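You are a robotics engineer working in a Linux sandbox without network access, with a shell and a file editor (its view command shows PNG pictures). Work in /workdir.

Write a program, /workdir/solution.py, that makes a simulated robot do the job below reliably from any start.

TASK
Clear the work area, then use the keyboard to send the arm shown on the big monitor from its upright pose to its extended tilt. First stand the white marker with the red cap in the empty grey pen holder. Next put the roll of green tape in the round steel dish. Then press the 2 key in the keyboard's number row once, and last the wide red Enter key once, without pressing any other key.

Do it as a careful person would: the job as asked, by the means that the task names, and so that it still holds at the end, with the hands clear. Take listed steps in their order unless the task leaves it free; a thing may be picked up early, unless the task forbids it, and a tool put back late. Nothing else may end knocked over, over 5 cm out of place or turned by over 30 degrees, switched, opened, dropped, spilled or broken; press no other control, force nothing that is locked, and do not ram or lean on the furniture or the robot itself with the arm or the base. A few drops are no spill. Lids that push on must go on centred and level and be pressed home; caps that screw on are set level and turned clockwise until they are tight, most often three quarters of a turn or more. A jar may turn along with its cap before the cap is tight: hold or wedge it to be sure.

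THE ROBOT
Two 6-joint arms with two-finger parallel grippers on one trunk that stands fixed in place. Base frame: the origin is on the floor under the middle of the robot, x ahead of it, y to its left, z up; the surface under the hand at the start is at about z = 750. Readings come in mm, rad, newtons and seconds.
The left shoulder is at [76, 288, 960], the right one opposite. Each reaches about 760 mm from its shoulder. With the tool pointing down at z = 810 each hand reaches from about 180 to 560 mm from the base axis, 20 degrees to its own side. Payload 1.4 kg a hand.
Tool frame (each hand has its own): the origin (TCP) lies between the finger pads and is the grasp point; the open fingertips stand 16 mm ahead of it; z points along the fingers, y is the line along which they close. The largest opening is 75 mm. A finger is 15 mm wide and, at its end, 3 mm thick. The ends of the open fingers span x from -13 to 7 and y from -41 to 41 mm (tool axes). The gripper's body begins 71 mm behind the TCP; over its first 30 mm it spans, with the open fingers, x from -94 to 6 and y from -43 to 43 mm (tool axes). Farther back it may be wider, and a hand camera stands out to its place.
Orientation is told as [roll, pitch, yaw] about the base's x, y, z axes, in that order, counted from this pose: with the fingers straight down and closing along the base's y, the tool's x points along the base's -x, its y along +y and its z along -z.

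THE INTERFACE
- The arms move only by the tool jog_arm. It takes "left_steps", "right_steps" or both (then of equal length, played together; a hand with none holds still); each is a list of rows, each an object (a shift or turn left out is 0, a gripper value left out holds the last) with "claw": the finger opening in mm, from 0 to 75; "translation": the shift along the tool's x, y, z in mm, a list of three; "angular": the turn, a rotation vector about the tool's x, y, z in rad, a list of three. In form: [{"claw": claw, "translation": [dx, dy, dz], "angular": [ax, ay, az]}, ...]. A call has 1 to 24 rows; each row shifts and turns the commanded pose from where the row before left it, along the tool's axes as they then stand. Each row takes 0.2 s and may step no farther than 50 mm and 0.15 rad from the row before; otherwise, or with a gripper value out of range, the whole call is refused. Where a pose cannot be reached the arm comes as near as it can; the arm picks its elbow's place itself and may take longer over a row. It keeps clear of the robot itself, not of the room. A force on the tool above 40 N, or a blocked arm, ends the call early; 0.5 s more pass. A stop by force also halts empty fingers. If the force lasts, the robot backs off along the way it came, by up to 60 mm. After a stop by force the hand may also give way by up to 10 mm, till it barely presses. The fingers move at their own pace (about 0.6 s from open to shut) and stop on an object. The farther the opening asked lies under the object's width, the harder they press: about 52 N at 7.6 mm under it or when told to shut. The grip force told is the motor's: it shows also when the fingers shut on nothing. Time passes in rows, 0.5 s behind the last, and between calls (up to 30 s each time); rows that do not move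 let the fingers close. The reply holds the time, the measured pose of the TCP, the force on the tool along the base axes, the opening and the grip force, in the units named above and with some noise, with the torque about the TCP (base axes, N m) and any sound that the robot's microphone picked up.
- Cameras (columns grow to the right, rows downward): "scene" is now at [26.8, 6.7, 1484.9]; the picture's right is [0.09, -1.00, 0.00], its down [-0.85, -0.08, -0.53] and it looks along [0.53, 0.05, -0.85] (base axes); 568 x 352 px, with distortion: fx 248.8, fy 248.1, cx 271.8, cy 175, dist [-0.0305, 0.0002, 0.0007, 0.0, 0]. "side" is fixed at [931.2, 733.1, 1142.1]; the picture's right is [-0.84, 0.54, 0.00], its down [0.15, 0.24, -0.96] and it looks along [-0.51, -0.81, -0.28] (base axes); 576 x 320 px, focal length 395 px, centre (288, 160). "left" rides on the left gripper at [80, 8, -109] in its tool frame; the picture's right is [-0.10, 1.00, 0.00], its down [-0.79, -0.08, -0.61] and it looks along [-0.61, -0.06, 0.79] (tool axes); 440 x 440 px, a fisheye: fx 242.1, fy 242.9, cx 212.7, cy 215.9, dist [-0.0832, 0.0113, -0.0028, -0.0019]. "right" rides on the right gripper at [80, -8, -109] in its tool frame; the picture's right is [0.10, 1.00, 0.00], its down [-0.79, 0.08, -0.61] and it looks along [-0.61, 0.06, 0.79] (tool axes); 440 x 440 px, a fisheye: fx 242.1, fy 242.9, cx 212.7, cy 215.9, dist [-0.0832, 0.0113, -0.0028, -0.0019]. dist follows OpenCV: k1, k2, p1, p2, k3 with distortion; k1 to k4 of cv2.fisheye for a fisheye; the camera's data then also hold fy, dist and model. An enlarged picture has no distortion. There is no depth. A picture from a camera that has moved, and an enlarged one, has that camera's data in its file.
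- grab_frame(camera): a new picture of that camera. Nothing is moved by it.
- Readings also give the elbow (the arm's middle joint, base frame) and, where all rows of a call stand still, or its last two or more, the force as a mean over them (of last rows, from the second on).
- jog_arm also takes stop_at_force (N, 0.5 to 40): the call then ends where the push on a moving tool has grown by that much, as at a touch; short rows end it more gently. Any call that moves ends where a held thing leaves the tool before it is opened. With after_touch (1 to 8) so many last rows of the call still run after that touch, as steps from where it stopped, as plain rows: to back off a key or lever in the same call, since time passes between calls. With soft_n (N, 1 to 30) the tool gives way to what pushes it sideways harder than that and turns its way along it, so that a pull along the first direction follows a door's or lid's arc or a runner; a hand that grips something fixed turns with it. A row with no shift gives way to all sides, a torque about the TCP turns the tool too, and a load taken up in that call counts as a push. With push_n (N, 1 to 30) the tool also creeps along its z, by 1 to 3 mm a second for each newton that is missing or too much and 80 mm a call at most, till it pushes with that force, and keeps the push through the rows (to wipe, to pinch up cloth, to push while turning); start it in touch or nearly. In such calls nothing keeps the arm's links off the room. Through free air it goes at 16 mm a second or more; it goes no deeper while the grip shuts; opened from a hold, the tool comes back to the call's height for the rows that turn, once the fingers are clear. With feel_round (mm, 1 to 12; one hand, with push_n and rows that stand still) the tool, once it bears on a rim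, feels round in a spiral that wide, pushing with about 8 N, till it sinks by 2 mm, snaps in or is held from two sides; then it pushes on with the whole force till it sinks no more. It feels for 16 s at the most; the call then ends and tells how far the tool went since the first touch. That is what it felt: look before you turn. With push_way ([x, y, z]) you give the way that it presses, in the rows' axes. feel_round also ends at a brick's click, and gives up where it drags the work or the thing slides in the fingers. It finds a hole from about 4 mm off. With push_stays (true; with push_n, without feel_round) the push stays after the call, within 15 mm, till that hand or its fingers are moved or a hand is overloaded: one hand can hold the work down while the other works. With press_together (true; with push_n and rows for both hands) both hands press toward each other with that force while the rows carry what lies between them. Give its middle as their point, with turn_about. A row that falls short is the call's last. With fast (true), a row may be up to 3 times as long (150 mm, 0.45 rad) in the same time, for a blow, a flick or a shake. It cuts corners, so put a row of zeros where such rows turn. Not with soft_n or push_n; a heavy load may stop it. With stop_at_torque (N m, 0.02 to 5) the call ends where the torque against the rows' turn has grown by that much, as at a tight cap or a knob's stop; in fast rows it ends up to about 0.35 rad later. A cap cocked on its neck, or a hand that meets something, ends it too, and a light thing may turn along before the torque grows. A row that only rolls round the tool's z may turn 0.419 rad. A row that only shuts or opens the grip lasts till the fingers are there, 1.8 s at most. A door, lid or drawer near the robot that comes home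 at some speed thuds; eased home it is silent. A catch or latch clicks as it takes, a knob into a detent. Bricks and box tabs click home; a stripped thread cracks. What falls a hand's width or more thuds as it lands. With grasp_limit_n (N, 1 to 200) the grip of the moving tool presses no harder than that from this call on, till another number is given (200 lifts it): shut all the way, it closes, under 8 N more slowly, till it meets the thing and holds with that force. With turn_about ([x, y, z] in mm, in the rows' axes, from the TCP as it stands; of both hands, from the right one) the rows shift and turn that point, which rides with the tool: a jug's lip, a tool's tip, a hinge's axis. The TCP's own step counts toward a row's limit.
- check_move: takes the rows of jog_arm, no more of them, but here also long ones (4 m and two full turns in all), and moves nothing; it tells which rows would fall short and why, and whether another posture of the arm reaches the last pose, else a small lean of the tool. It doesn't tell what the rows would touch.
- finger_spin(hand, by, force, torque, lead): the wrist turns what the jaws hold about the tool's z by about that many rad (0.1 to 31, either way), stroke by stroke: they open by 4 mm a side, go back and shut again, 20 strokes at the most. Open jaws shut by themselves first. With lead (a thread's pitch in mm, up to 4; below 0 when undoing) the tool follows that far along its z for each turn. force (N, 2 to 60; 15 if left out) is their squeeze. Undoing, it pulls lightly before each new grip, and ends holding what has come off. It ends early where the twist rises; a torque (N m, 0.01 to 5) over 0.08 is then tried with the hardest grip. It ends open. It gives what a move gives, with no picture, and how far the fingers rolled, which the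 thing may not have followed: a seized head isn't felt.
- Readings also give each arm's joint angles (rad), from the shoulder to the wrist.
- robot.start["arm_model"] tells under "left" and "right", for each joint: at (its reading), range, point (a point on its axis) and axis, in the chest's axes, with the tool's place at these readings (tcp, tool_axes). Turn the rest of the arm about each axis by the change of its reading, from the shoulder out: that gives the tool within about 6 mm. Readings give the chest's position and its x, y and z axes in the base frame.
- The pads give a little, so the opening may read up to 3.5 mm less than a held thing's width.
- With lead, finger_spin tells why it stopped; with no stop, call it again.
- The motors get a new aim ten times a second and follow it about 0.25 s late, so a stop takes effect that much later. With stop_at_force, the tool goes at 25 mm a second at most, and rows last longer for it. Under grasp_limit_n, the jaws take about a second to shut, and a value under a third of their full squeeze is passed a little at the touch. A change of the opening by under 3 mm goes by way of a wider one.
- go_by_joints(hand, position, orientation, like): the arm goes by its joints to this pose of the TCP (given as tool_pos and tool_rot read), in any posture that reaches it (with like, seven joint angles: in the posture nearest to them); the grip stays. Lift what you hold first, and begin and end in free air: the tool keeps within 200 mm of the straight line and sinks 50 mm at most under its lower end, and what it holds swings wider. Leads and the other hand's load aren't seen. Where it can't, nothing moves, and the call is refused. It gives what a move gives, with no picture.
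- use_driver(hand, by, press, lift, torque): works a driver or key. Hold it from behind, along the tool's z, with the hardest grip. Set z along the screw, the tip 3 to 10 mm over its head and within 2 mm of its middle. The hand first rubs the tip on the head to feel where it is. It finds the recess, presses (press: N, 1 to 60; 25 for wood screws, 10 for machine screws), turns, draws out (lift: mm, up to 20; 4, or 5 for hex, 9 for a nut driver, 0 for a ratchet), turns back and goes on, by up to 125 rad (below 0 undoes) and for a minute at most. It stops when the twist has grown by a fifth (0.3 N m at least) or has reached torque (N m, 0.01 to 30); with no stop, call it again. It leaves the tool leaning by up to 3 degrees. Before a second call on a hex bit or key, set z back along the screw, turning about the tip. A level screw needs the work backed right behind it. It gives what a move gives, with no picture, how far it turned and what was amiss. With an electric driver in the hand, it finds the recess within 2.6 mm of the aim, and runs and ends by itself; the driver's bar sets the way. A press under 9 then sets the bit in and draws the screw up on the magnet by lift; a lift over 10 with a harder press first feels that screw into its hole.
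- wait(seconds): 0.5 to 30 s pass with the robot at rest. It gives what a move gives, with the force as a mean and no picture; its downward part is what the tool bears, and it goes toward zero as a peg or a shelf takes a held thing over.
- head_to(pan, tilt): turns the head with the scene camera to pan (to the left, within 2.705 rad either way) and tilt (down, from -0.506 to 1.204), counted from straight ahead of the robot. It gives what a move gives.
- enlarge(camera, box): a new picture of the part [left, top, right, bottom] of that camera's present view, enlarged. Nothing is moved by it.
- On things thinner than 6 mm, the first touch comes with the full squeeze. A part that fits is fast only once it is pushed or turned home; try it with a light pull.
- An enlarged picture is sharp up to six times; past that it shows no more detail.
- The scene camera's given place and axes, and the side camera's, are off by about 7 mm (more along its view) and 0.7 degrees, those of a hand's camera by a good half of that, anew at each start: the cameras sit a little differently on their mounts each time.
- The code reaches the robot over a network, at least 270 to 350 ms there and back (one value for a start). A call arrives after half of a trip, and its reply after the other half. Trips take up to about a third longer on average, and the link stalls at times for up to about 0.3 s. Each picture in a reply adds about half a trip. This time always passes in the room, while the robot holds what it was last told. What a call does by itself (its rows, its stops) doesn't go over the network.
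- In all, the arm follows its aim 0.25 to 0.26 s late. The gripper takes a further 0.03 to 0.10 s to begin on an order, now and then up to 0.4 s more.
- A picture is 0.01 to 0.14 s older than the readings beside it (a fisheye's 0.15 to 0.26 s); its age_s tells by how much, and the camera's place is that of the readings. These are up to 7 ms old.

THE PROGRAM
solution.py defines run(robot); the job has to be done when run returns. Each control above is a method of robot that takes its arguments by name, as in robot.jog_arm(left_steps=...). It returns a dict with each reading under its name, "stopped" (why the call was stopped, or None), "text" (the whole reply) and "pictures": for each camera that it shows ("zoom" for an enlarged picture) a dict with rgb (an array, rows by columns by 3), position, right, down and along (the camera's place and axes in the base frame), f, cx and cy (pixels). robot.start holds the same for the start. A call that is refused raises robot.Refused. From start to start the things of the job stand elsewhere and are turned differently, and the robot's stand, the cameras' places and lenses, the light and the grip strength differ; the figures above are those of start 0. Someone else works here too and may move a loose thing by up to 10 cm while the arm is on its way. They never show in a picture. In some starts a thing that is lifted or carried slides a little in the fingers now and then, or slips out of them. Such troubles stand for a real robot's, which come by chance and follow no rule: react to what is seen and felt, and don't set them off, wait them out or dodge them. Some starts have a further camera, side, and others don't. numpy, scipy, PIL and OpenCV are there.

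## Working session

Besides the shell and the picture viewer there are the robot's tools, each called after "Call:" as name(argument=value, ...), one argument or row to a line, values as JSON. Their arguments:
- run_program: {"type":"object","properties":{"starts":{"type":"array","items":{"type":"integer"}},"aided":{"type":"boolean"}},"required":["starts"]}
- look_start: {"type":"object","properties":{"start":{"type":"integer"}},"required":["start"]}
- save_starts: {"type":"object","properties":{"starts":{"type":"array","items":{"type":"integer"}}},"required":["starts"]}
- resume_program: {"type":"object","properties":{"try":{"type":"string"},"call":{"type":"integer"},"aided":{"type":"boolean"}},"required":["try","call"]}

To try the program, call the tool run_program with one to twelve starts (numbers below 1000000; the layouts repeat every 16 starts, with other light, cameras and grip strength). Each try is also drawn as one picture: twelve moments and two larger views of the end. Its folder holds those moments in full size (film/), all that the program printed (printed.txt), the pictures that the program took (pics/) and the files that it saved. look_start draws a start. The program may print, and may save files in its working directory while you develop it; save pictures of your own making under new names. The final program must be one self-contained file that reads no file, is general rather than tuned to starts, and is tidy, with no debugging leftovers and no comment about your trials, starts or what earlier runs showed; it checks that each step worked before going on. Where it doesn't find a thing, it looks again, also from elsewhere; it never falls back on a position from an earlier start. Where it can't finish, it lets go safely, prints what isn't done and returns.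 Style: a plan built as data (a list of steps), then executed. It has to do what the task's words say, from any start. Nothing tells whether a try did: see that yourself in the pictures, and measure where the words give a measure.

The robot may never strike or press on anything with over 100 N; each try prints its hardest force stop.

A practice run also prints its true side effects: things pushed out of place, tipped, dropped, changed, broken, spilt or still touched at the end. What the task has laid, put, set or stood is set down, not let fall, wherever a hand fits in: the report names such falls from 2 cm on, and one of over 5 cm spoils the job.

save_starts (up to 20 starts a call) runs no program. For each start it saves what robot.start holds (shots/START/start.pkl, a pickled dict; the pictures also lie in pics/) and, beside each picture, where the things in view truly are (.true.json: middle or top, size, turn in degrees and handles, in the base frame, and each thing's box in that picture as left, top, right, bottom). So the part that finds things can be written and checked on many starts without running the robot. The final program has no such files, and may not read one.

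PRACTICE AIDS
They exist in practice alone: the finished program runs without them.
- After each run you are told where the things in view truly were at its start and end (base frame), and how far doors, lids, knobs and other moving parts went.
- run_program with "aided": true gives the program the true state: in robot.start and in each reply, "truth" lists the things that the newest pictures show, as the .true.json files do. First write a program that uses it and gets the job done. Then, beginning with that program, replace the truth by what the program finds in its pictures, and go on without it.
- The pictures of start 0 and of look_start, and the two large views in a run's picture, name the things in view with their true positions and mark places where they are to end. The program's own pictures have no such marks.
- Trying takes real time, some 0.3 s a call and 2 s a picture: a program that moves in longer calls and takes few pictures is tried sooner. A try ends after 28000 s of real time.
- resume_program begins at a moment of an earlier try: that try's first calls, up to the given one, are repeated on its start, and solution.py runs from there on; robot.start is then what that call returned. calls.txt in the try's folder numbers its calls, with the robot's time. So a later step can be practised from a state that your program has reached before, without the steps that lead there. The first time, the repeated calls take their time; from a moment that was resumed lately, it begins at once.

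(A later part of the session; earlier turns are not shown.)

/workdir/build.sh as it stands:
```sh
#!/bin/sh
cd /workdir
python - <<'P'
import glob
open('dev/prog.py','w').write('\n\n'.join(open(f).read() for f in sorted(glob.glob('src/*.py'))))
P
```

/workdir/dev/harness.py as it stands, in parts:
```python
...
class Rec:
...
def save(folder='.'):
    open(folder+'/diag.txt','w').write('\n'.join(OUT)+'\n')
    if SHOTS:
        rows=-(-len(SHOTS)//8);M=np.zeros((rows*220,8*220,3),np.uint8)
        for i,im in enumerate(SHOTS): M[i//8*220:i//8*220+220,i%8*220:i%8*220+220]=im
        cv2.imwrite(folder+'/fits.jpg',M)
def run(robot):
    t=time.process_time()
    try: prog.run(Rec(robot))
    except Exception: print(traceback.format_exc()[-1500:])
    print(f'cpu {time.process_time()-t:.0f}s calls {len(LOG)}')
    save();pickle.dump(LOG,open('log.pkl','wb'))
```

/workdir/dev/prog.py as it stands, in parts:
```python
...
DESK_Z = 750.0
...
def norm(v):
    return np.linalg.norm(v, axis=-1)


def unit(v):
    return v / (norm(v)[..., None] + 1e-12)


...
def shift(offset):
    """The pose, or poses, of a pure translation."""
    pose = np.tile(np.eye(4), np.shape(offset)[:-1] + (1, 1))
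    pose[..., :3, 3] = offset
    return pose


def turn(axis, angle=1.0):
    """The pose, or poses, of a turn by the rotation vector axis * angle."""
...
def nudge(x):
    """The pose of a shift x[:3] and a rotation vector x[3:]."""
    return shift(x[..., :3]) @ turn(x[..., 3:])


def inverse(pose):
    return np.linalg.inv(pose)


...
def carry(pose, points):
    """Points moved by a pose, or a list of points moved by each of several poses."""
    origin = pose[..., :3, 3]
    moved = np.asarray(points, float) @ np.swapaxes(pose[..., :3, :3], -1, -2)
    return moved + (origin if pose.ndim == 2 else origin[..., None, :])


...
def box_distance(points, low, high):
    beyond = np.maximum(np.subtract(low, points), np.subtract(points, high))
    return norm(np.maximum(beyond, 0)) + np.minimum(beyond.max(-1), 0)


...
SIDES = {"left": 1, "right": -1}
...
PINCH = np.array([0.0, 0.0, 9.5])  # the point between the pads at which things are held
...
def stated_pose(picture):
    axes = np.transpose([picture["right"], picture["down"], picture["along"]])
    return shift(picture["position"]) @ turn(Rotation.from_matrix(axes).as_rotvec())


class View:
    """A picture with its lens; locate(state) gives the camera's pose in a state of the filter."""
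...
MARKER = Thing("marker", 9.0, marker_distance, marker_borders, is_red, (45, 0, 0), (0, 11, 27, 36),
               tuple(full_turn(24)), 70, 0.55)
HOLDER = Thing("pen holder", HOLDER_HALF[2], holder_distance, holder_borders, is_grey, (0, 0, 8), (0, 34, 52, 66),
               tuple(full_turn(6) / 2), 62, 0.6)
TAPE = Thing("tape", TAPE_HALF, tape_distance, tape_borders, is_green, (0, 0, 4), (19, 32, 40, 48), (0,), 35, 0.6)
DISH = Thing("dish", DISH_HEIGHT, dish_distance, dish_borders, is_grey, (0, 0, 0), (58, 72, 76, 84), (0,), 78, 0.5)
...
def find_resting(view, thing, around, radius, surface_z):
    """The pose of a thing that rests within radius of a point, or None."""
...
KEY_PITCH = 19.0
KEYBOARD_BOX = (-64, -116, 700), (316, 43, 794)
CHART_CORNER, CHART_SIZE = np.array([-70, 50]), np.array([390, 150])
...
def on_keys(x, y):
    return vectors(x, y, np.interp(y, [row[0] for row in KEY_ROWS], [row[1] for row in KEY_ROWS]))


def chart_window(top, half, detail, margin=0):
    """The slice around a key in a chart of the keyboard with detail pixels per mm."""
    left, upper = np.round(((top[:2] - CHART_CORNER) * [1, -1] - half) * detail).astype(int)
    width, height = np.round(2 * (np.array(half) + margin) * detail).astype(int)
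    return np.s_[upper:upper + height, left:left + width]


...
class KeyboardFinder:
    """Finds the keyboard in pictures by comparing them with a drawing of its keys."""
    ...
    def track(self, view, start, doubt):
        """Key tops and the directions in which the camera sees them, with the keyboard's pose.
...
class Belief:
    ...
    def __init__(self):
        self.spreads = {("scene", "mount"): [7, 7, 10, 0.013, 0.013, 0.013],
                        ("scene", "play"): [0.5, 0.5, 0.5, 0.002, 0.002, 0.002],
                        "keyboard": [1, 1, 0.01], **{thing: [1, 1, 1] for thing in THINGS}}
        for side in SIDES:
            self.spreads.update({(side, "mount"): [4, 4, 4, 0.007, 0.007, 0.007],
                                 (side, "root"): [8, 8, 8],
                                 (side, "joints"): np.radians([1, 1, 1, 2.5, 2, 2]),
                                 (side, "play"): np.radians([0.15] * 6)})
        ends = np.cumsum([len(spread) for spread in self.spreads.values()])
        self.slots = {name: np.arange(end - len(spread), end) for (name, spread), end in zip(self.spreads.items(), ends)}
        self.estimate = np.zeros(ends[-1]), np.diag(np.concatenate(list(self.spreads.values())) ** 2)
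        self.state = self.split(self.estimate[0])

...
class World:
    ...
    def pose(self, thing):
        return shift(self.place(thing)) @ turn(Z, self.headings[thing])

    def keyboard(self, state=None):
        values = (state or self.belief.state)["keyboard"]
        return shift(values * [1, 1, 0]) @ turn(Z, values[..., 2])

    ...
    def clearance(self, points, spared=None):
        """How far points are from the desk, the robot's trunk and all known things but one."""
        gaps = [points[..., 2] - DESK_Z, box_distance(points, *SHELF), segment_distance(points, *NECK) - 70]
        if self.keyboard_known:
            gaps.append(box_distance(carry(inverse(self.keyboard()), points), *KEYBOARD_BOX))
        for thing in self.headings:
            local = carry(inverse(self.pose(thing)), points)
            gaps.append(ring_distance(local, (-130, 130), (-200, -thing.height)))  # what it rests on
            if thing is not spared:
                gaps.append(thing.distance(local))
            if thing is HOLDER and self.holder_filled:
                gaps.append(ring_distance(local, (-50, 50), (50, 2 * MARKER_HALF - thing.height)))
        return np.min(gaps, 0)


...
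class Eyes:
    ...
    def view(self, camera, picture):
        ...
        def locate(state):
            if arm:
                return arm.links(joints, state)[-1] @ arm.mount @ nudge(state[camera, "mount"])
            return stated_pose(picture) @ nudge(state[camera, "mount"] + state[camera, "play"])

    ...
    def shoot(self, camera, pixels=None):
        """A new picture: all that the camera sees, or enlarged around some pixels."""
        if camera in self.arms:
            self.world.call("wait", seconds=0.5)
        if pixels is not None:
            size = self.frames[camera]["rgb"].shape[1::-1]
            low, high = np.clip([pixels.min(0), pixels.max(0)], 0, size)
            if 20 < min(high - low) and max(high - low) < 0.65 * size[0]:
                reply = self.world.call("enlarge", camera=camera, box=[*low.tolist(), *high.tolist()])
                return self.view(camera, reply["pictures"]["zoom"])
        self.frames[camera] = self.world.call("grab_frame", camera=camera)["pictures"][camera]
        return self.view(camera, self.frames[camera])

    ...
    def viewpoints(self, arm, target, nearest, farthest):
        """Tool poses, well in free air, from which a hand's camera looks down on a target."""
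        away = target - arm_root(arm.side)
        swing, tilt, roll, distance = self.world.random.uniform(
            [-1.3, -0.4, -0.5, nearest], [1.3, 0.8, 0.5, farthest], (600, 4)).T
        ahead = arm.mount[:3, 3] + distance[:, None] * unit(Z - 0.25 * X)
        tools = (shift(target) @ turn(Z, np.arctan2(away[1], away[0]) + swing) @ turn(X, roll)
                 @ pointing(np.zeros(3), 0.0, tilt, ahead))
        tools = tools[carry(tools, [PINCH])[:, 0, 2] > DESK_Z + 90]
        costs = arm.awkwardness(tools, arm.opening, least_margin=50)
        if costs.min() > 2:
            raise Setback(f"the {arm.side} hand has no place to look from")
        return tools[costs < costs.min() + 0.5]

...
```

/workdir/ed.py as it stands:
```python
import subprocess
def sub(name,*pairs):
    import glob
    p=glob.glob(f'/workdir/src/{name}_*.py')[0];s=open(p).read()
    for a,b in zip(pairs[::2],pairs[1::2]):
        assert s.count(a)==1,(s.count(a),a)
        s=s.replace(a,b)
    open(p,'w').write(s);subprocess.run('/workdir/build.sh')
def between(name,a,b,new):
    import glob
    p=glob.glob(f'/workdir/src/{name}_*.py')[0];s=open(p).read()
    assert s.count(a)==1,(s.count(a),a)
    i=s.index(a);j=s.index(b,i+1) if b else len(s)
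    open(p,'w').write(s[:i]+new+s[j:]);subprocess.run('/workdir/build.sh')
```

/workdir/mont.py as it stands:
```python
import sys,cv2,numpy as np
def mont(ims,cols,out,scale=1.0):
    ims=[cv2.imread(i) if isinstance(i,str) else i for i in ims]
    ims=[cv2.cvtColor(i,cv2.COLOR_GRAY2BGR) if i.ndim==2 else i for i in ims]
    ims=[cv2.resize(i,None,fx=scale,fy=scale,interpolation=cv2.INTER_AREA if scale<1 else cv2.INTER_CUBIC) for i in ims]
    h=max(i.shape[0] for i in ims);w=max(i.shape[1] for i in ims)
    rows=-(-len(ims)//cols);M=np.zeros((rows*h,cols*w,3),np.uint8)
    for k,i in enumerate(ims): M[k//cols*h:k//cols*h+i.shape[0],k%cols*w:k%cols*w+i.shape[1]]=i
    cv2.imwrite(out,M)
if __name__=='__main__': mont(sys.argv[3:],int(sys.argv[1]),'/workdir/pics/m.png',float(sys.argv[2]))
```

```bash
cd /workdir/runs/005_start4 && grep -v " go " diag.txt | cut -c1-190 | sed 's/  */ /g'
```

```text
[4 7s] slide right [ 396.6 -300. 950. ] -> None miss [-1.8 -0.3 -2.2] lag [ 2.5 14.3 10. 4.9 6. 5. ] F [0.1, 0.3, -1.2]
[9 12s] spot_keyboard scene [523. 380.1 0. ] -> True kb [521.2 383.4 -90.6]
[12 16s] spot scene marker [496. 172. 759.] 50 -> False match 0.39
[13 16s] spot scene marker [562. 433. 759.] 50 -> False match 0.30
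[14 16s] spot scene marker [ 487. -257. 759.] 50 -> True match 0.86 at [ 490.2 -209.9 759. ] h -94 ERR [-5.8 -9.9 0. ]
[17 19s] spot scene pen holder [631. 388. 797.] 50 -> False match 0.37
[18 19s] spot scene pen holder [412. -80. 797.] 50 -> True match 0.96 at [409.6 -79.3 797. ] h 99 ERR [ -5.4 -10.3 0. ]
[21 22s] spot scene tape [655. -11. 759.5] 50 -> True match 0.97 at [647.3 -10.2 768. ] h 1 ERR [ 1.3 -13.2 -7. ]
[24 24s] spot scene dish [640. 229. 791.5] 50 -> True match 0.97 at [640.3 225.9 791.6] h 5 ERR [ -4.7 -14.1 0.1]
[24 24s] set_fingers left 75.00 -> None 75.0
[26 27s] spot_fingertips left -> True match 0.98 m [-0.5 -2.4 -0.1 0.1 -0. -0. ]
[29 32s] spot_keyboard left -> True kb [514.6 389.6 -90.2] j [-0.5 0.4 0.2 2.5 -0.1 0.7] root [ 3.5 -2.8 2.5] m [-0.5 -2.2 -0.1 0.2 -0. 0. ] play [-0.1 0.1 0. 0.1 -0. 0. ]
[31 34s] spot_fingertips left -> False match 0.69 m [-0.5 -2.2 -0.1 0.2 -0. 0. ]
[34 40s] spot_keyboard left -> False kb [514.6 389.6 -90.2] j [-0.5 0.4 0.2 2.5 -0.1 0.7] root [ 3.5 -2.8 2.5] m [-0.5 -2.2 -0.1 0.2 -0. 0. ] play [-0.1 0.1 0. 0.1 -0. 0. ]
[36 42s] spot_fingertips left -> True match 1.00 m [-0.5 -2.1 -0.2 0.2 -0. -0. ]
[39 46s] spot_keyboard left -> True kb [512.9 390.7 -90.1] j [-0.5 0.1 0.1 3. -0.2 0.9] root [ 4.7 -3.3 0.7] m [-0.5 -2.5 -0.4 0. -0. -0. ] play [-1.9 -0.2 -0.7 -0.4 0.5 0.4]
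[42 54s] spot_keyboard left -> True kb [512.7 391.3 -90.1] j [-0.4 0. 0.6 2.6 -0.3 0.9] root [ 5. -4.3 2.1] m [-0.1 -2.2 -0.3 0.1 -0.2 -0.1] play [-0.1 0.6 0.8 0.7 0. -1. ]
[45 59s] spot_keyboard left -> True kb [512.9 391.4 -90.1] j [-0.4 0.1 0.4 2.7 -0.4 0.8] root [ 4.6 -4.1 1.7] m [-0. -2.1 -0.3 0.2 -0.2 -0.1] play [-0.5 0.2 0.3 0.2 -0.8 0.9]
[46 61s] slide left [439.9 423.9 950. ] -> None miss [ 0.4 -0.2 2. ] lag [ 2.5 11.7 3.5 2.5 10.1 7.9] F [-0.4, -0.8, -1.9]
[47 67s] set_fingers right 75.00 -> None 75.0
[49 68s] spot_fingertips right -> True match 0.94 m [ 0.1 -0.9 -0.8 0. 0. 0. ]
[53 78s] spot_keyboard right -> True kb [515.4 393.1 -90. ] j [ 0.4 -0.1 0. 0.1 0.9 0.1] root [-5.5 -2.3 -0.5] m [ 0.2 -0.9 -0.9 0. -0. 0. ] play [ 0.1 -0. 0. 0. 0.1 0. ]
[55 80s] spot_fingertips right -> True match 0.97 m [ 0.1 -1. -0.8 0. -0. 0. ]
[58 86s] spot_keyboard right -> False kb [515.4 393.1 -90. ] j [ 0.4 -0.1 0. 0.1 0.9 0. ] root [-5.6 -2.3 -0.5] m [ 0.1 -1. -0.8 0. -0. 0. ] play [0. 0. 0. 0. 0. 0.]
[61 92s] spot_keyboard right -> True kb [515.6 393.1 -90. ] j [ 0.5 -0.2 0.3 -0.2 1.1 0. ] root [-6.1 -2.2 0.2] m [-0.1 -0.8 -0.7 0.1 0.1 0.1] play [ 0.7 -0.5 0.2 0.6 0.3 0.2]
[64 98s] spot_keyboard right -> False kb [515.6 393.1 -90. ] j [ 0.5 -0.2 0.3 -0.2 1.1 0. ] root [-6.1 -2.2 0.2] m [-0.1 -0.8 -0.7 0.1 0.1 0.1] play [ 0.7 -0.5 0.2 0.6 0.3 0.2]
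[67 103s] spot_keyboard right -> True kb [515.8 393.3 -89.9] j [ 0.4 -0.2 0.2 -0.1 1.2 -0.2] root [-6.9 -1.6 -0.6] m [-0.4 -1. -0.7 -0. 0.1 0.2] play [-0.8 0.4 0.4 0.1 0.5 -1.2]
[70 108s] spot_keyboard right -> False kb [515.8 393.3 -89.9] j [ 0.4 -0.2 0.2 -0.1 1.2 -0.2] root [-6.9 -1.6 -0.6] m [-0.4 -1. -0.7 -0. 0.1 0.2] play [-0.8 0.4 0.4 0.1 0.5 -1.2]
[73 112s] spot_keyboard right -> True kb [515.7 393.3 -89.9] j [ 0.4 -0.2 0.1 0. 1.1 -0.2] root [-6.9 -1.5 -1.1] m [-0.4 -1. -0.7 -0.1 0.1 0.2] play [-0.1 0.1 -0.1 -0.2 -0. -0.1]
[74 114s] slide right [388. 228. 950.] -> None miss [ 0.5 -0.1 -7.7] lag [ 1.8 16.2 6.7 7. 9. 4.2] F [0.3, -0.6, -2.2]
[76 122s] PRINT Done: find the things and calibrate the arms
[77 122s] spot scene pen holder -> True match 0.96 at [409.1 -71.3 797. ] h 99 ERR [-5.9 -2.3 -0. ]
[78 122s] spot scene marker -> True match 0.91 at [ 490.9 -200.4 759. ] h -94 ERR [-5.1 -0.4 0. ]
[81 129s] spot right pen holder -> True match 0.96 at [407.2 -71.6 797. ] h 100 ERR [-7.8 -2.6 0. ]
[84 134s] spot right marker -> True match 0.87 at [ 489.7 -202.9 758.9] h -94 ERR [-6.3 -2.9 -0.1]
[84 134s] choose_way marker -> (right,..,None) 
[84 134s] > take right marker ..
[85 138s] set_fingers right 46.00 -> None 45.9
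[87 143s] spot scene pen holder -> True match 0.96 at [407.1 -72.3 797.1] h 99 ERR [-7.9 -3.3 0.1]
[89 144s] spot right marker -> True match 0.94 at [ 491.3 -202.1 758.8] h -94 ERR [-4.7 -2.1 -0.2]
[90 147s] slide right [ 487.7 -250.6 794.1] -> None miss [-0.7 -0.3 0.3] lag [ 3.9 10.5 7.9 4.9 7.7 9.4] F [-3.3, -0.5, 0.5]
[91 149s] slide right [ 487.8 -249.8 770.2] -> None miss [-0.6 -0.6 -1. ] lag [ 3.9 8.1 10.4 9.3 7.7 7.6] F [-1.9, -0.4, 1.5]
[92 151s] set_fingers right 0 -> None 19.2
[93 153s] slide right [ 487.5 -253.1 827.5] -> None miss [-0.9 -0.5 -4.4] lag [ 3.1 18.9 4.6 4.9 7.7 6.6] F [-0.6, 1.3, -2.8]
[95 154s] spot_load right -> True match 1.00 pinch [48.1 -0.9 0.5] tilt -25.7 x [-9. 0.1 4.3] y [ 0.1 10. -0.1] w 19.2 ERR [-4.1 -0.8 -1.3]
[95 154s] > stow right
[99 163s] spot_load right -> True match 0.80 pinch [48.1 -0.9 -0.1] tilt -26.1 x [-9. 0.1 4.4] y [ 0.1 10. -0.1] w 18.9 ERR [-6. -1.7 -3.8]
[100 163s] spot scene pen holder -> True match 0.95 at [408.3 -71.8 797.1] h 99 ERR [-6.7 -2.8 0.1]
[102 166s] spot right pen holder -> True match 0.93 at [408.6 -71.8 797. ] h 101 ERR [-6.4 -2.8 -0. ]
[103 168s] slide right [407.1 -80.1 976.7] -> None miss [-0.7 -0.5 1.2] lag [ 3.2 13.2 4.7 5.3 7. 5. ] F [3.8, 0.8, -0.2]
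[107 175s] slide right [407.1 -80.1 876.7] -> None miss [-0.6 -0.5 -3.6] lag [3.2 7.1 3.8 2. 4.3 1.8] F [0.4, 0.6, -3.5]
[108 176s] set_fingers right 46.00 -> None 45.9
[109 179s] slide right [ 395.9 -119. 906.5] -> None miss [ 0.5 -0.2 -2.2] lag [ 3.6 11.6 3.8 3.9 6.7 1.6] F [0.8, 1.1, -2.7]
[110 180s] slide right [ 396.4 -119.1 950. ] -> None miss [ 0.2 0.6 -1.7] lag [ 3.6 16.4 2.4 2.3 6.7 1.6] F [0.2, 0.4, -1.9]
[112 186s] spot scene pen holder -> True match 0.88 at [408.7 -71.8 797. ] h 99 ERR [-6.3 -2.8 -0. ]
[116 192s] PRINT Done: stand the marker in the pen holder
[118 198s] spot scene dish -> True match 0.96 at [635.6 235.6 791.7] h 9 ERR [-9.4 -4.4 0.2]
[119 198s] spot scene tape -> True match 0.93 at [647.3 -0.2 765.2] h 6 ERR [ 1.3 -3.2 -9.8]
[122 204s] spot left dish -> True match 0.85 at [636.2 235.6 791.9] h 1 ERR [-8.8 -4.4 0.4]
[123 206s] slide left [567.1 258.2 950. ] -> None miss [ 1.4 0.6 -0.4] lag [ 3. 11.5 7. 2.3 6.9 4. ] F [-6.9, 0.3, -3.0]
[127 217s] spot right tape -> True match 0.94 at [641.7 1.3 772.1] h 6 ERR [-4.3 -1.7 -2.9]
[127 217s] choose_way tape -> (left,[inf 2. 0.7 0.5 0.7 1.2 1.6 2.2 3.1 3.5],None) 
[127 217s] > take left tape [inf 2. 0.7 0.5 0.7 1.2 1.6 2.2 3.1 3.5]
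[128 221s] slide right [579. -50.2 950. ] -> None miss [-0.5 -1.2 -0.5] lag [ 3. 19.6 11.3 9.9 5.8 5.2] F [-14.3, -6.2, -3.2]
[129 226s] set_fingers left 75.00 -> None 75.0
[131 232s] spot scene dish -> False match 0.13
[133 234s] spot left tape -> True match 0.93 at [642.2 0.2 772.9] h 2 ERR [-3.8 -2.8 -2.1]
[135 238s] slide left [630.6 2.9 806.3] -> None miss [ 0.4 -0.9 0.9] lag [ 2.1 11.8 8.4 8.3 2.1 6.9] F [-2.5, 0.6, 1.1]
[136 240s] slide left [632. 2.6 782.9] -> None miss [-0.9 -0.3 -1.1] lag [ 2.1 11.3 8.4 9. 2.1 6.1] F [-10.3, 4.9, 2.4]
[137 242s] set_fingers left 0 -> None 59.1
[138 244s] slide left [626.7 3.9 838.7] -> None miss [ -3.2 0.7 -10.5] lag [ 2.1 21.9 3.8 3.9 2.1 6.1] F [-0.8, 1.0, -3.6]
[140 245s] spot_load left -> True match 0.74 pinch [-4.6 -0.5 1.8] tilt 44.4 x [-7.1 0. -7. ] y [ 0. 10. 0.] w 59.1 ERR [-3.7 -2.6 -0.6]
[140 245s] > stow left
[143 250s] spot_load left -> True match 0.88 pinch [-3.2 -0.3 1.8] tilt 43.7 x [-7.2 -0. -6.9] y [ 0. 10. -0.1] w 59.1 ERR [-6.3 -0.7 -0.7]
[144 250s] spot scene dish -> True match 1.00 at [636.2 235.6 792. ] h 3 ERR [-8.8 -4.4 0.5]
[146 252s] spot left dish -> True match 0.81 at [636.7 236.2 792.1] h 4 ERR [-8.3 -3.8 0.6]
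[148 256s] slide left [629.5 236.5 831.7] -> None miss [ 0.3 -1.3 1.1] lag [ 3.9 13.8 4.2 2. 8.3 3.6] F [-2.9, -0.2, -1.6]
[152 262s] slide left [629.5 236.5 783.7] -> None miss [ 3.7 -0.9 3.5] lag [ 1.5 17.1 10.1 4.3 5.1 3.2] F [-1.0, 0.0, 2.3]
[153 264s] set_fingers left 75.00 -> None 75.0
[154 266s] slide left [624.7 236.8 847.5] -> None miss [ 0.6 -0.1 -0.9] lag [ 1.5 19.4 8.7 5.6 5.1 3.2] F [-0.9, 0.3, -1.2]
[155 268s] slide left [625.3 236.8 916.5] -> None miss [-0.3 -0.4 -1.6] lag [ 1.5 19.4 11.9 7.9 5.1 3.2] F [-10.4, 1.4, -2.6]
[157 273s] spot scene dish -> True match 0.96 at [636.4 236.1 792.2] h 5 ERR [-8.6 -3.9 0.7]
[161 280s] PRINT Done: put the tape in the dish
[162 281s] slide left [582.2 261.5 950. ] -> None miss [-0.4 -0.3 -1.5] lag [ 1.5 17.7 10.8 9.7 7.2 6.9] F [1.3, -0.8, 0.1]
[164 286s] spot_keyboard scene -> True kb [515.9 393.7 -89.9]
[165 288s] set_fingers left 0 -> None 0.0
[167 294s] slide left [514.1 393.2 848.3] -> None miss [-0.1 0. 0.4] lag [5.1 9.8 5. 9.7 3.9 5.5] F [-2.7, 0.3, -1.7]
[169 295s] spot_keyboard left -> True kb [515.9 393.6 -89.9] j [-0.2 0.3 0.4 2.8 -0.4 0.9] root [ 7.7 -3.2 2.2] m [-0. -2. -0.3 0.2 -0.2 -0.1] play [ 1.1 -0.3 0.2 0.8 0.2 -0.3]
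[170 298s] slide left [514.1 393.1 828.3] -> None miss [ 2. -0.2 1.6] lag [ 3.8 10.7 6.9 7.6 3.9 5.5] F [-0.1, -0.6, 1.7]
[172 299s] spot_keyboard left -> True kb [515.9 393.6 -89.9] j [-0.2 0.2 0.5 2.8 -0.4 0.9] root [ 7.9 -3.3 2.3] m [ 0. -2. -0.3 0.2 -0.2 -0.1] play [ 1. -1.1 -0.1 0.7 0.2 -0.7]
[173 301s] slide left [514. 393.1 816.3] -> None miss [0.6 1.3 1.1] lag [ 3.8 11.9 7.4 6.6 3.9 5.5] F [-0.7, 0.2, 2.3]
[175 303s] spot_keyboard left -> True kb [515.7 393.7 -89.9] j [-0.2 0.2 0.5 2.7 -0.4 0.8] root [ 8. -3.2 2.4] m [-0. -2. -0.4 0.2 -0.2 -0.1] play [-1.2 -0.6 -0. 0.5 0.2 0. ]
[176 306s] SOUND heard: click
[177 308s] slide left [512.8 393.5 916. ] -> None miss [-0.8 -0.6 -1.1] lag [ 3.8 16.3 8.3 4.2 3.9 5.5] F [0.1, 0.2, -1.7]
[181 313s] read_monitor -> (2,0.02) 
[181 313s] PRINT Done: press the 2 key
[184 316s] spot_keyboard scene -> True kb [519.7 393.9 -89.9]
[184 316s] PRINT Setback: the Enter key is out of reach
[187 318s] read_monitor -> (2,0.01) 
[191 324s] read_monitor -> (2,0.01) 
[195 331s] read_monitor -> (2,0.01) 
[199 337s] spot_keyboard scene -> True kb [520.2 394. -89.9]
[199 337s] PRINT Setback: the Enter key is out of reach
[202 340s] read_monitor -> (2,0.01) 
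[206 346s] read_monitor -> (2,0.01) 
[210 352s] read_monitor -> (2,0.01) 
[214 359s] spot_keyboard scene -> True kb [520.4 394.1 -89.9]
[214 359s] PRINT Setback: the Enter key is out of reach
[217 362s] read_monitor -> (2,0.02) 
[221 368s] read_monitor -> (2,0.00) 
[225 374s] read_monitor -> (2,0.02) 
[229 380s] spot_keyboard scene -> True kb [520.4 394.2 -89.9]
[229 380s] PRINT Setback: the Enter key is out of reach
[232 383s] read_monitor -> (2,0.01) 
[236 390s] read_monitor -> (2,0.01) 
[240 396s] read_monitor -> (2,0.01) 
[241 400s] PRINT Not done: press the Enter key
```

View /workdir/runs/005_start4/fits.jpg

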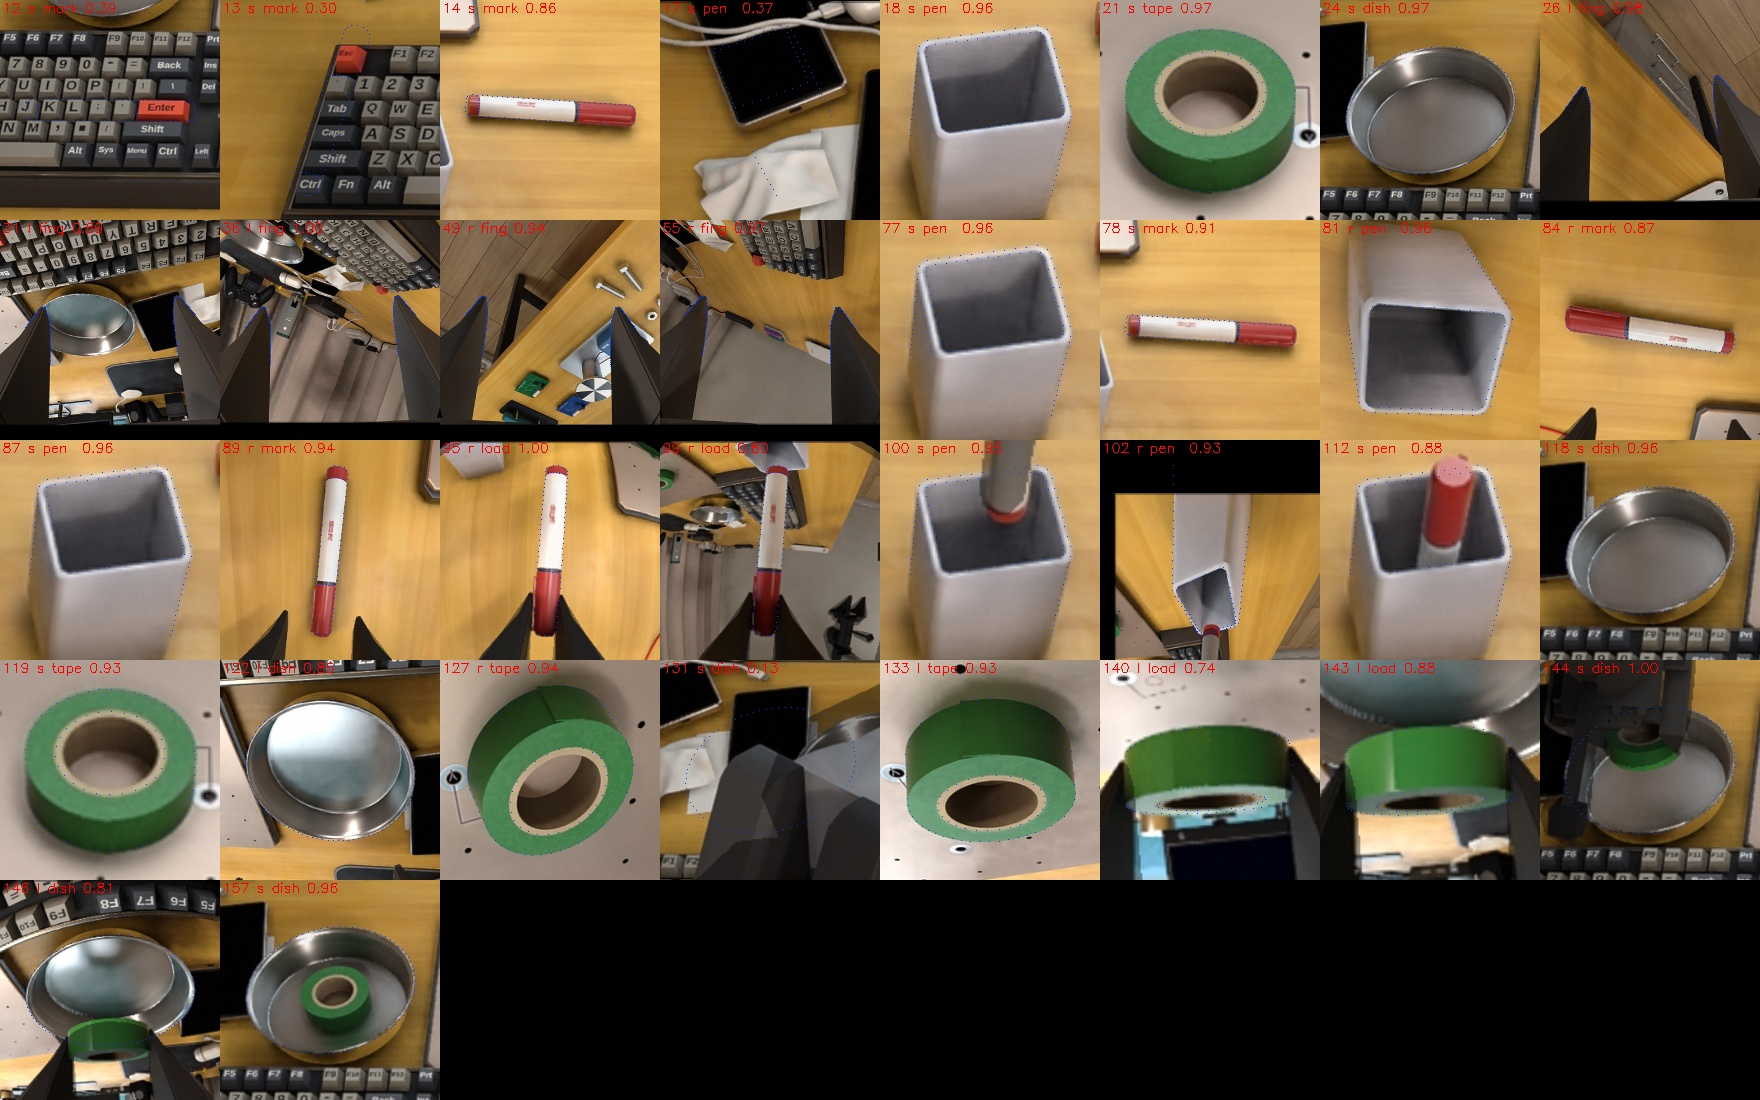

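```bash
cd /workdir/dev && cat > t2.py <<'E'
import sys;sys.path.insert(0,'/workdir')
from prog import *
import pickle
from mont import mont
np.set_printoptions(precision=2,suppress=True,linewidth=170)
L=pickle.load(open('/workdir/runs/005_start4/log.pkl','rb'))
def pic(n): return list(L[n-1][2]['pictures'].values())[0]
mont([pic(n)['rgb'][:,:,::-1].copy() for n in (34,58,64,70,73,175)],3,'/workdir/pics/m.png',0.9)
kf=KeyboardFinder();K=shift([520,396,0])@turn(Z,-np.pi/2)
for n in (9,164,184,199):
    p=pic(n);v=View(p,'scene',lambda s:stated_pose(p),None);tops,rays,P=kf.track(v,K,20)
    x=least_squares(lambda x:np.cross(carry(inverse(v.pose@nudge(x))@K,tops),rays).ravel(),np.zeros(6),loss='soft_l1').x
    print(n,p['position'],p['along'],x[:3],np.degrees(x[3:]),'world',v.pose[:3,:3]@x[:3],np.degrees(v.pose[:3,:3]@x[3:]),p['rgb'].shape)
print(L[175][2]['text'][-400:]);print({k:v for k,v in L[175][2].items() if 'heard' in k})
E
python t2.py
```

```text
9 [  31.3    0.1 1489.6] [ 0.58  0.   -0.81] [-7.67 -3.29  0.01] [-0.41 -0.43 -0.39] world [2.68 7.68 1.9 ] [0.13 0.41 0.57] (351, 568, 3)
164 [  31.3    0.1 1489.6] [ 0.58  0.   -0.81] [-7.61 -3.24  0.16] [-0.4  -0.44 -0.39] world [2.72 7.62 1.75] [0.13 0.4  0.58] (351, 568, 3)
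184 [  18.7   41.3 1488.9] [ 0.48  0.31 -0.82] [-6.94 -5.33  1.2 ] [-0.49 -0.49 -0.35] world [0.52 8.57 2.07] [-0.1   0.52  0.57] (351, 568, 3)
199 [  18.9   41.2 1489.1] [ 0.49  0.31 -0.82] [-6.64 -5.06  1.39] [-0.48 -0.51 -0.36] world [0.6  8.26 1.78] [-0.08  0.52  0.59] (351, 568, 3)
 0.6]
right_ft_torque: [0.0, -0.01, -0.01]
right_grip_width: 45.9
right_grasp_force: 0.0
right_joint angles: [-0.983, 0.105, 0.0, 1.599, 1.438, 1.553, 0.028]
right_elbow: [86.1, -339.9, 1223.0]
left joints allow a turn about the tool's z of: [2.094, -1.92]
chest position: [-0.0, -0.1, 959.9]
chest axes: [[1.0, 0.0, 0.0], [0.0, 1.0, 0.0], [0.0, 0.0, 1.0]]
head pan, tilt: [0.002, 0.951]
heard: click
{'heard': 'click'}
```

View /workdir/pics/m.png

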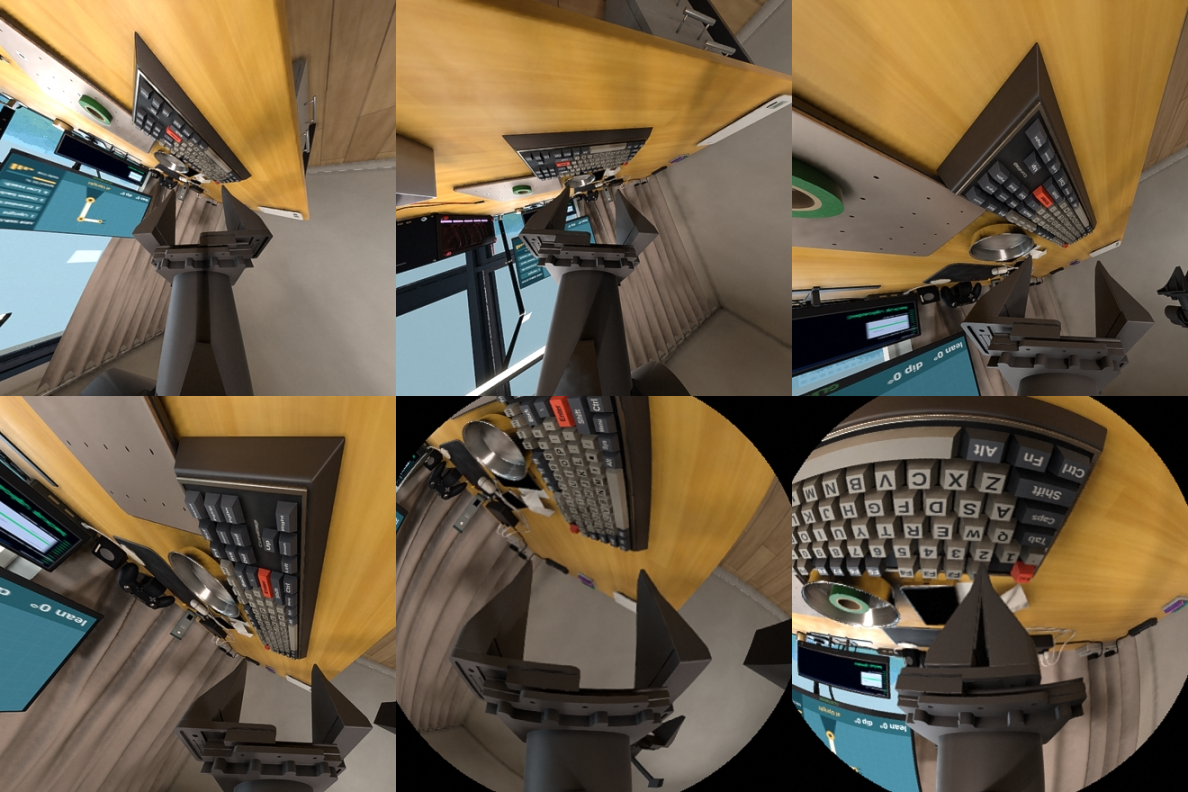

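```bash
cd /workdir/dev && cat > t3.py <<'E'
import sys;sys.path.insert(0,'/workdir')
from prog import *
import pickle
np.set_printoptions(precision=2,suppress=True,linewidth=170)
L=pickle.load(open('/workdir/runs/005_start4/log.pkl','rb'))
def pic(n): return list(L[n-1][2]['pictures'].values())[0]
kf=KeyboardFinder();K=shift([520,396,0])@turn(Z,-np.pi/2)
S=[]
for n in (9,164,184,199):
    p=pic(n);v=View(p,'scene',lambda s:stated_pose(p),None);tops,rays,P=kf.track(v,K,20);S.append((v,carry(K,tops),rays,1))
for n,th,c in((77,HOLDER,(415,-69,797)),(78,MARKER,(496,-200,759)),(118,DISH,(645,240,791.5)),(119,TAPE,(646,3,775.5))):
    p=pic(n);v=View(p,'scene',lambda s:stated_pose(p),None);c=np.array(c,float);T=find_resting(v,th,c,100,c[2]-th.height)
    S.append((v,c[None],unit(carry(inverse(v.pose),T[:3,3]))[None],3));print(th.name,norm(T[:3,3]-v.eye)/norm(c-v.eye))
for use in([0,0,0],[1,0,0],[0,1,0],[0,0,1]):
    def res(x): return [w*np.cross(carry(inverse(shift(x[7:10]*use[1])@v.pose@nudge(x[:6])),P),unit(r*[1,1,1+x[6]*use[0]]+r[:,2:]*[x[10],x[11],0]*use[2])) for v,P,r,w in S]
    o=least_squares(lambda x:np.r_[np.vstack(res(x)).ravel(),x/[20,20,20,.04,.04,.04,.1,20,20,20,.05,.05]],np.zeros(12),loss='soft_l1');x=o.x
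    print(use,round(o.cost,1),x[:3],np.degrees(x[3:6]),x[6]*100,x[7:10],x[10:]*100,np.array([np.median(norm(r)) for r in res(x)]))
# hand cameras: focal factor per start
for s in (1,7,12):
    two,ent,L=pickle.load(open(f'/workdir/runs/003_start{s}/log.pkl','rb'));K=shift([*two[:2],0])@turn(Z,-np.pi/2)
    for side in SIDES:
        f=[]
        for h,r,p in L:
            if h!=side: continue
            v=View(p,h,lambda s:stated_pose(p),None);t=kf.track(v,K,40)
            if t is None: continue
            tops,r,P=t
            o=least_squares(lambda x:np.cross(carry(inverse(v.pose@nudge(x[:6]))@P,tops),unit(r*[1,1,1+x[6]])).ravel()*3,np.zeros(7),loss='soft_l1');f.append(o.x[6]*100)
        print(s,side,np.percentile(f,[25,50,75]))
E
python t3.py
```

```text
pen holder 1.00095656569113
marker 0.9982127077881562
dish 0.9661682516737942
tape 1.0119095491363381
[0, 0, 0] 27.8 [-7.46 -1.99  0.34] [-0.29 -0.45 -0.46] 0.0 [0. 0. 0.] [0. 0.] [0.17 0.17 0.15 0.16 4.21 7.1  4.93 3.14]
[1, 0, 0] 27.4 [-7.24 -1.2  -8.32] [-0.23 -0.46 -0.46] 1.0258482253530785 [0. 0. 0.] [0. 0.] [0.15 0.14 0.15 0.15 4.42 7.29 4.76 3.16]
[0, 1, 0] 25.1 [-8.1  -3.92  0.97] [-0.43 -0.38 -0.44] 5.718704837964956e-17 [-1.07  0.13  1.55] [0. 0.] [0.14 0.15 0.21 0.21 4.17 4.92 5.07 3.25]
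[0, 0, 1] 25.9 [-8.98 -0.34  0.83] [-0.7  -0.53 -0.47] -1.1525847509543513e-18 [-0. -0. -0.] [ 0.31 -0.91] [0.15 0.14 0.15 0.16 4.67 7.42 4.54 2.78]
1 left [-0.71  0.4   1.34]
1 right [0.13 0.42 0.75]
7 left [-0.42  0.38  1.13]
7 right [0.01 0.24 0.67]
12 left [-1.64 -0.67  0.66]
12 right [-0.06  0.17  0.74]
```

```bash
cd /workdir && python - <<'E'
from ed import *
sub('b','KEYBOARD_BOX = (-64, -116, 700), (316, 43, 794)','KEYBOARD_BOX = (-64, -116, -90), (316, 43, 0)  # heights are counted from the keys\' tops',
'''def chart_window(''','''def keyboard_distance(points):
    return box_distance(points - on_keys(0, points[..., 1]) * Z, *KEYBOARD_BOX)


def chart_window(''')
sub('c','box_distance(carry(inverse(self.keyboard()), points), *KEYBOARD_BOX)','keyboard_distance(carry(inverse(self.keyboard()), points))',
'''("scene", "play"): [0.5, 0.5, 0.5, 0.002, 0.002, 0.002],''','''("scene", "root"): [3, 3, 3],
                        ("scene", "play"): [0.5, 0.5, 0.5, 0.002, 0.002, 0.002],''')
sub('e','''            return stated_pose(picture) @ nudge(''','''            return shift(state[camera, "root"]) @ stated_pose(picture) @ nudge(''',
'''max(high - low) < 0.65 * size[0]''','''max(high - low) < (230 if camera in self.arms else 400)''',
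'''        tools = tools[carry(tools, [PINCH])[:, 0, 2] > DESK_Z + 90]
''','''        steep = unit((tools @ arm.mount)[:, :3, 3] - target)[:, 2] > 0.55
        tools = tools[steep & (tools[:, 2, 3] > DESK_Z + 100)]
''','(600, 4)','(1500, 4)')
E
cat > dev/replay.py <<'E'
"""Replays a recorded run offline against the present program, as long as the calls agree by name."""
import sys,pickle,harness,prog
from harness import *
class End(BaseException): pass
class Play:
    class Refused(Exception): pass
    def __init__(s,folder): s.L=pickle.load(open(folder+'/log.pkl','rb'));s.start=s.L[0][2];s.i=1
    def __getattr__(s,name):
        def f(**k):
            if s.i>=len(s.L) or s.L[s.i][0]!=name or s.L[s.i][1].get('camera')!=k.get('camera'): raise End(f'diverged at {s.i}: {name}')
            r=s.L[s.i][2];s.i+=1
            if isinstance(r,str): raise s.Refused(r)
            return r
        return f
if __name__=='__main__':
    try: prog.run(Rec(Play(sys.argv[1])))
    except End as e: print(e)
    save('/workdir/pics')
E
```

```text
(no output)
```

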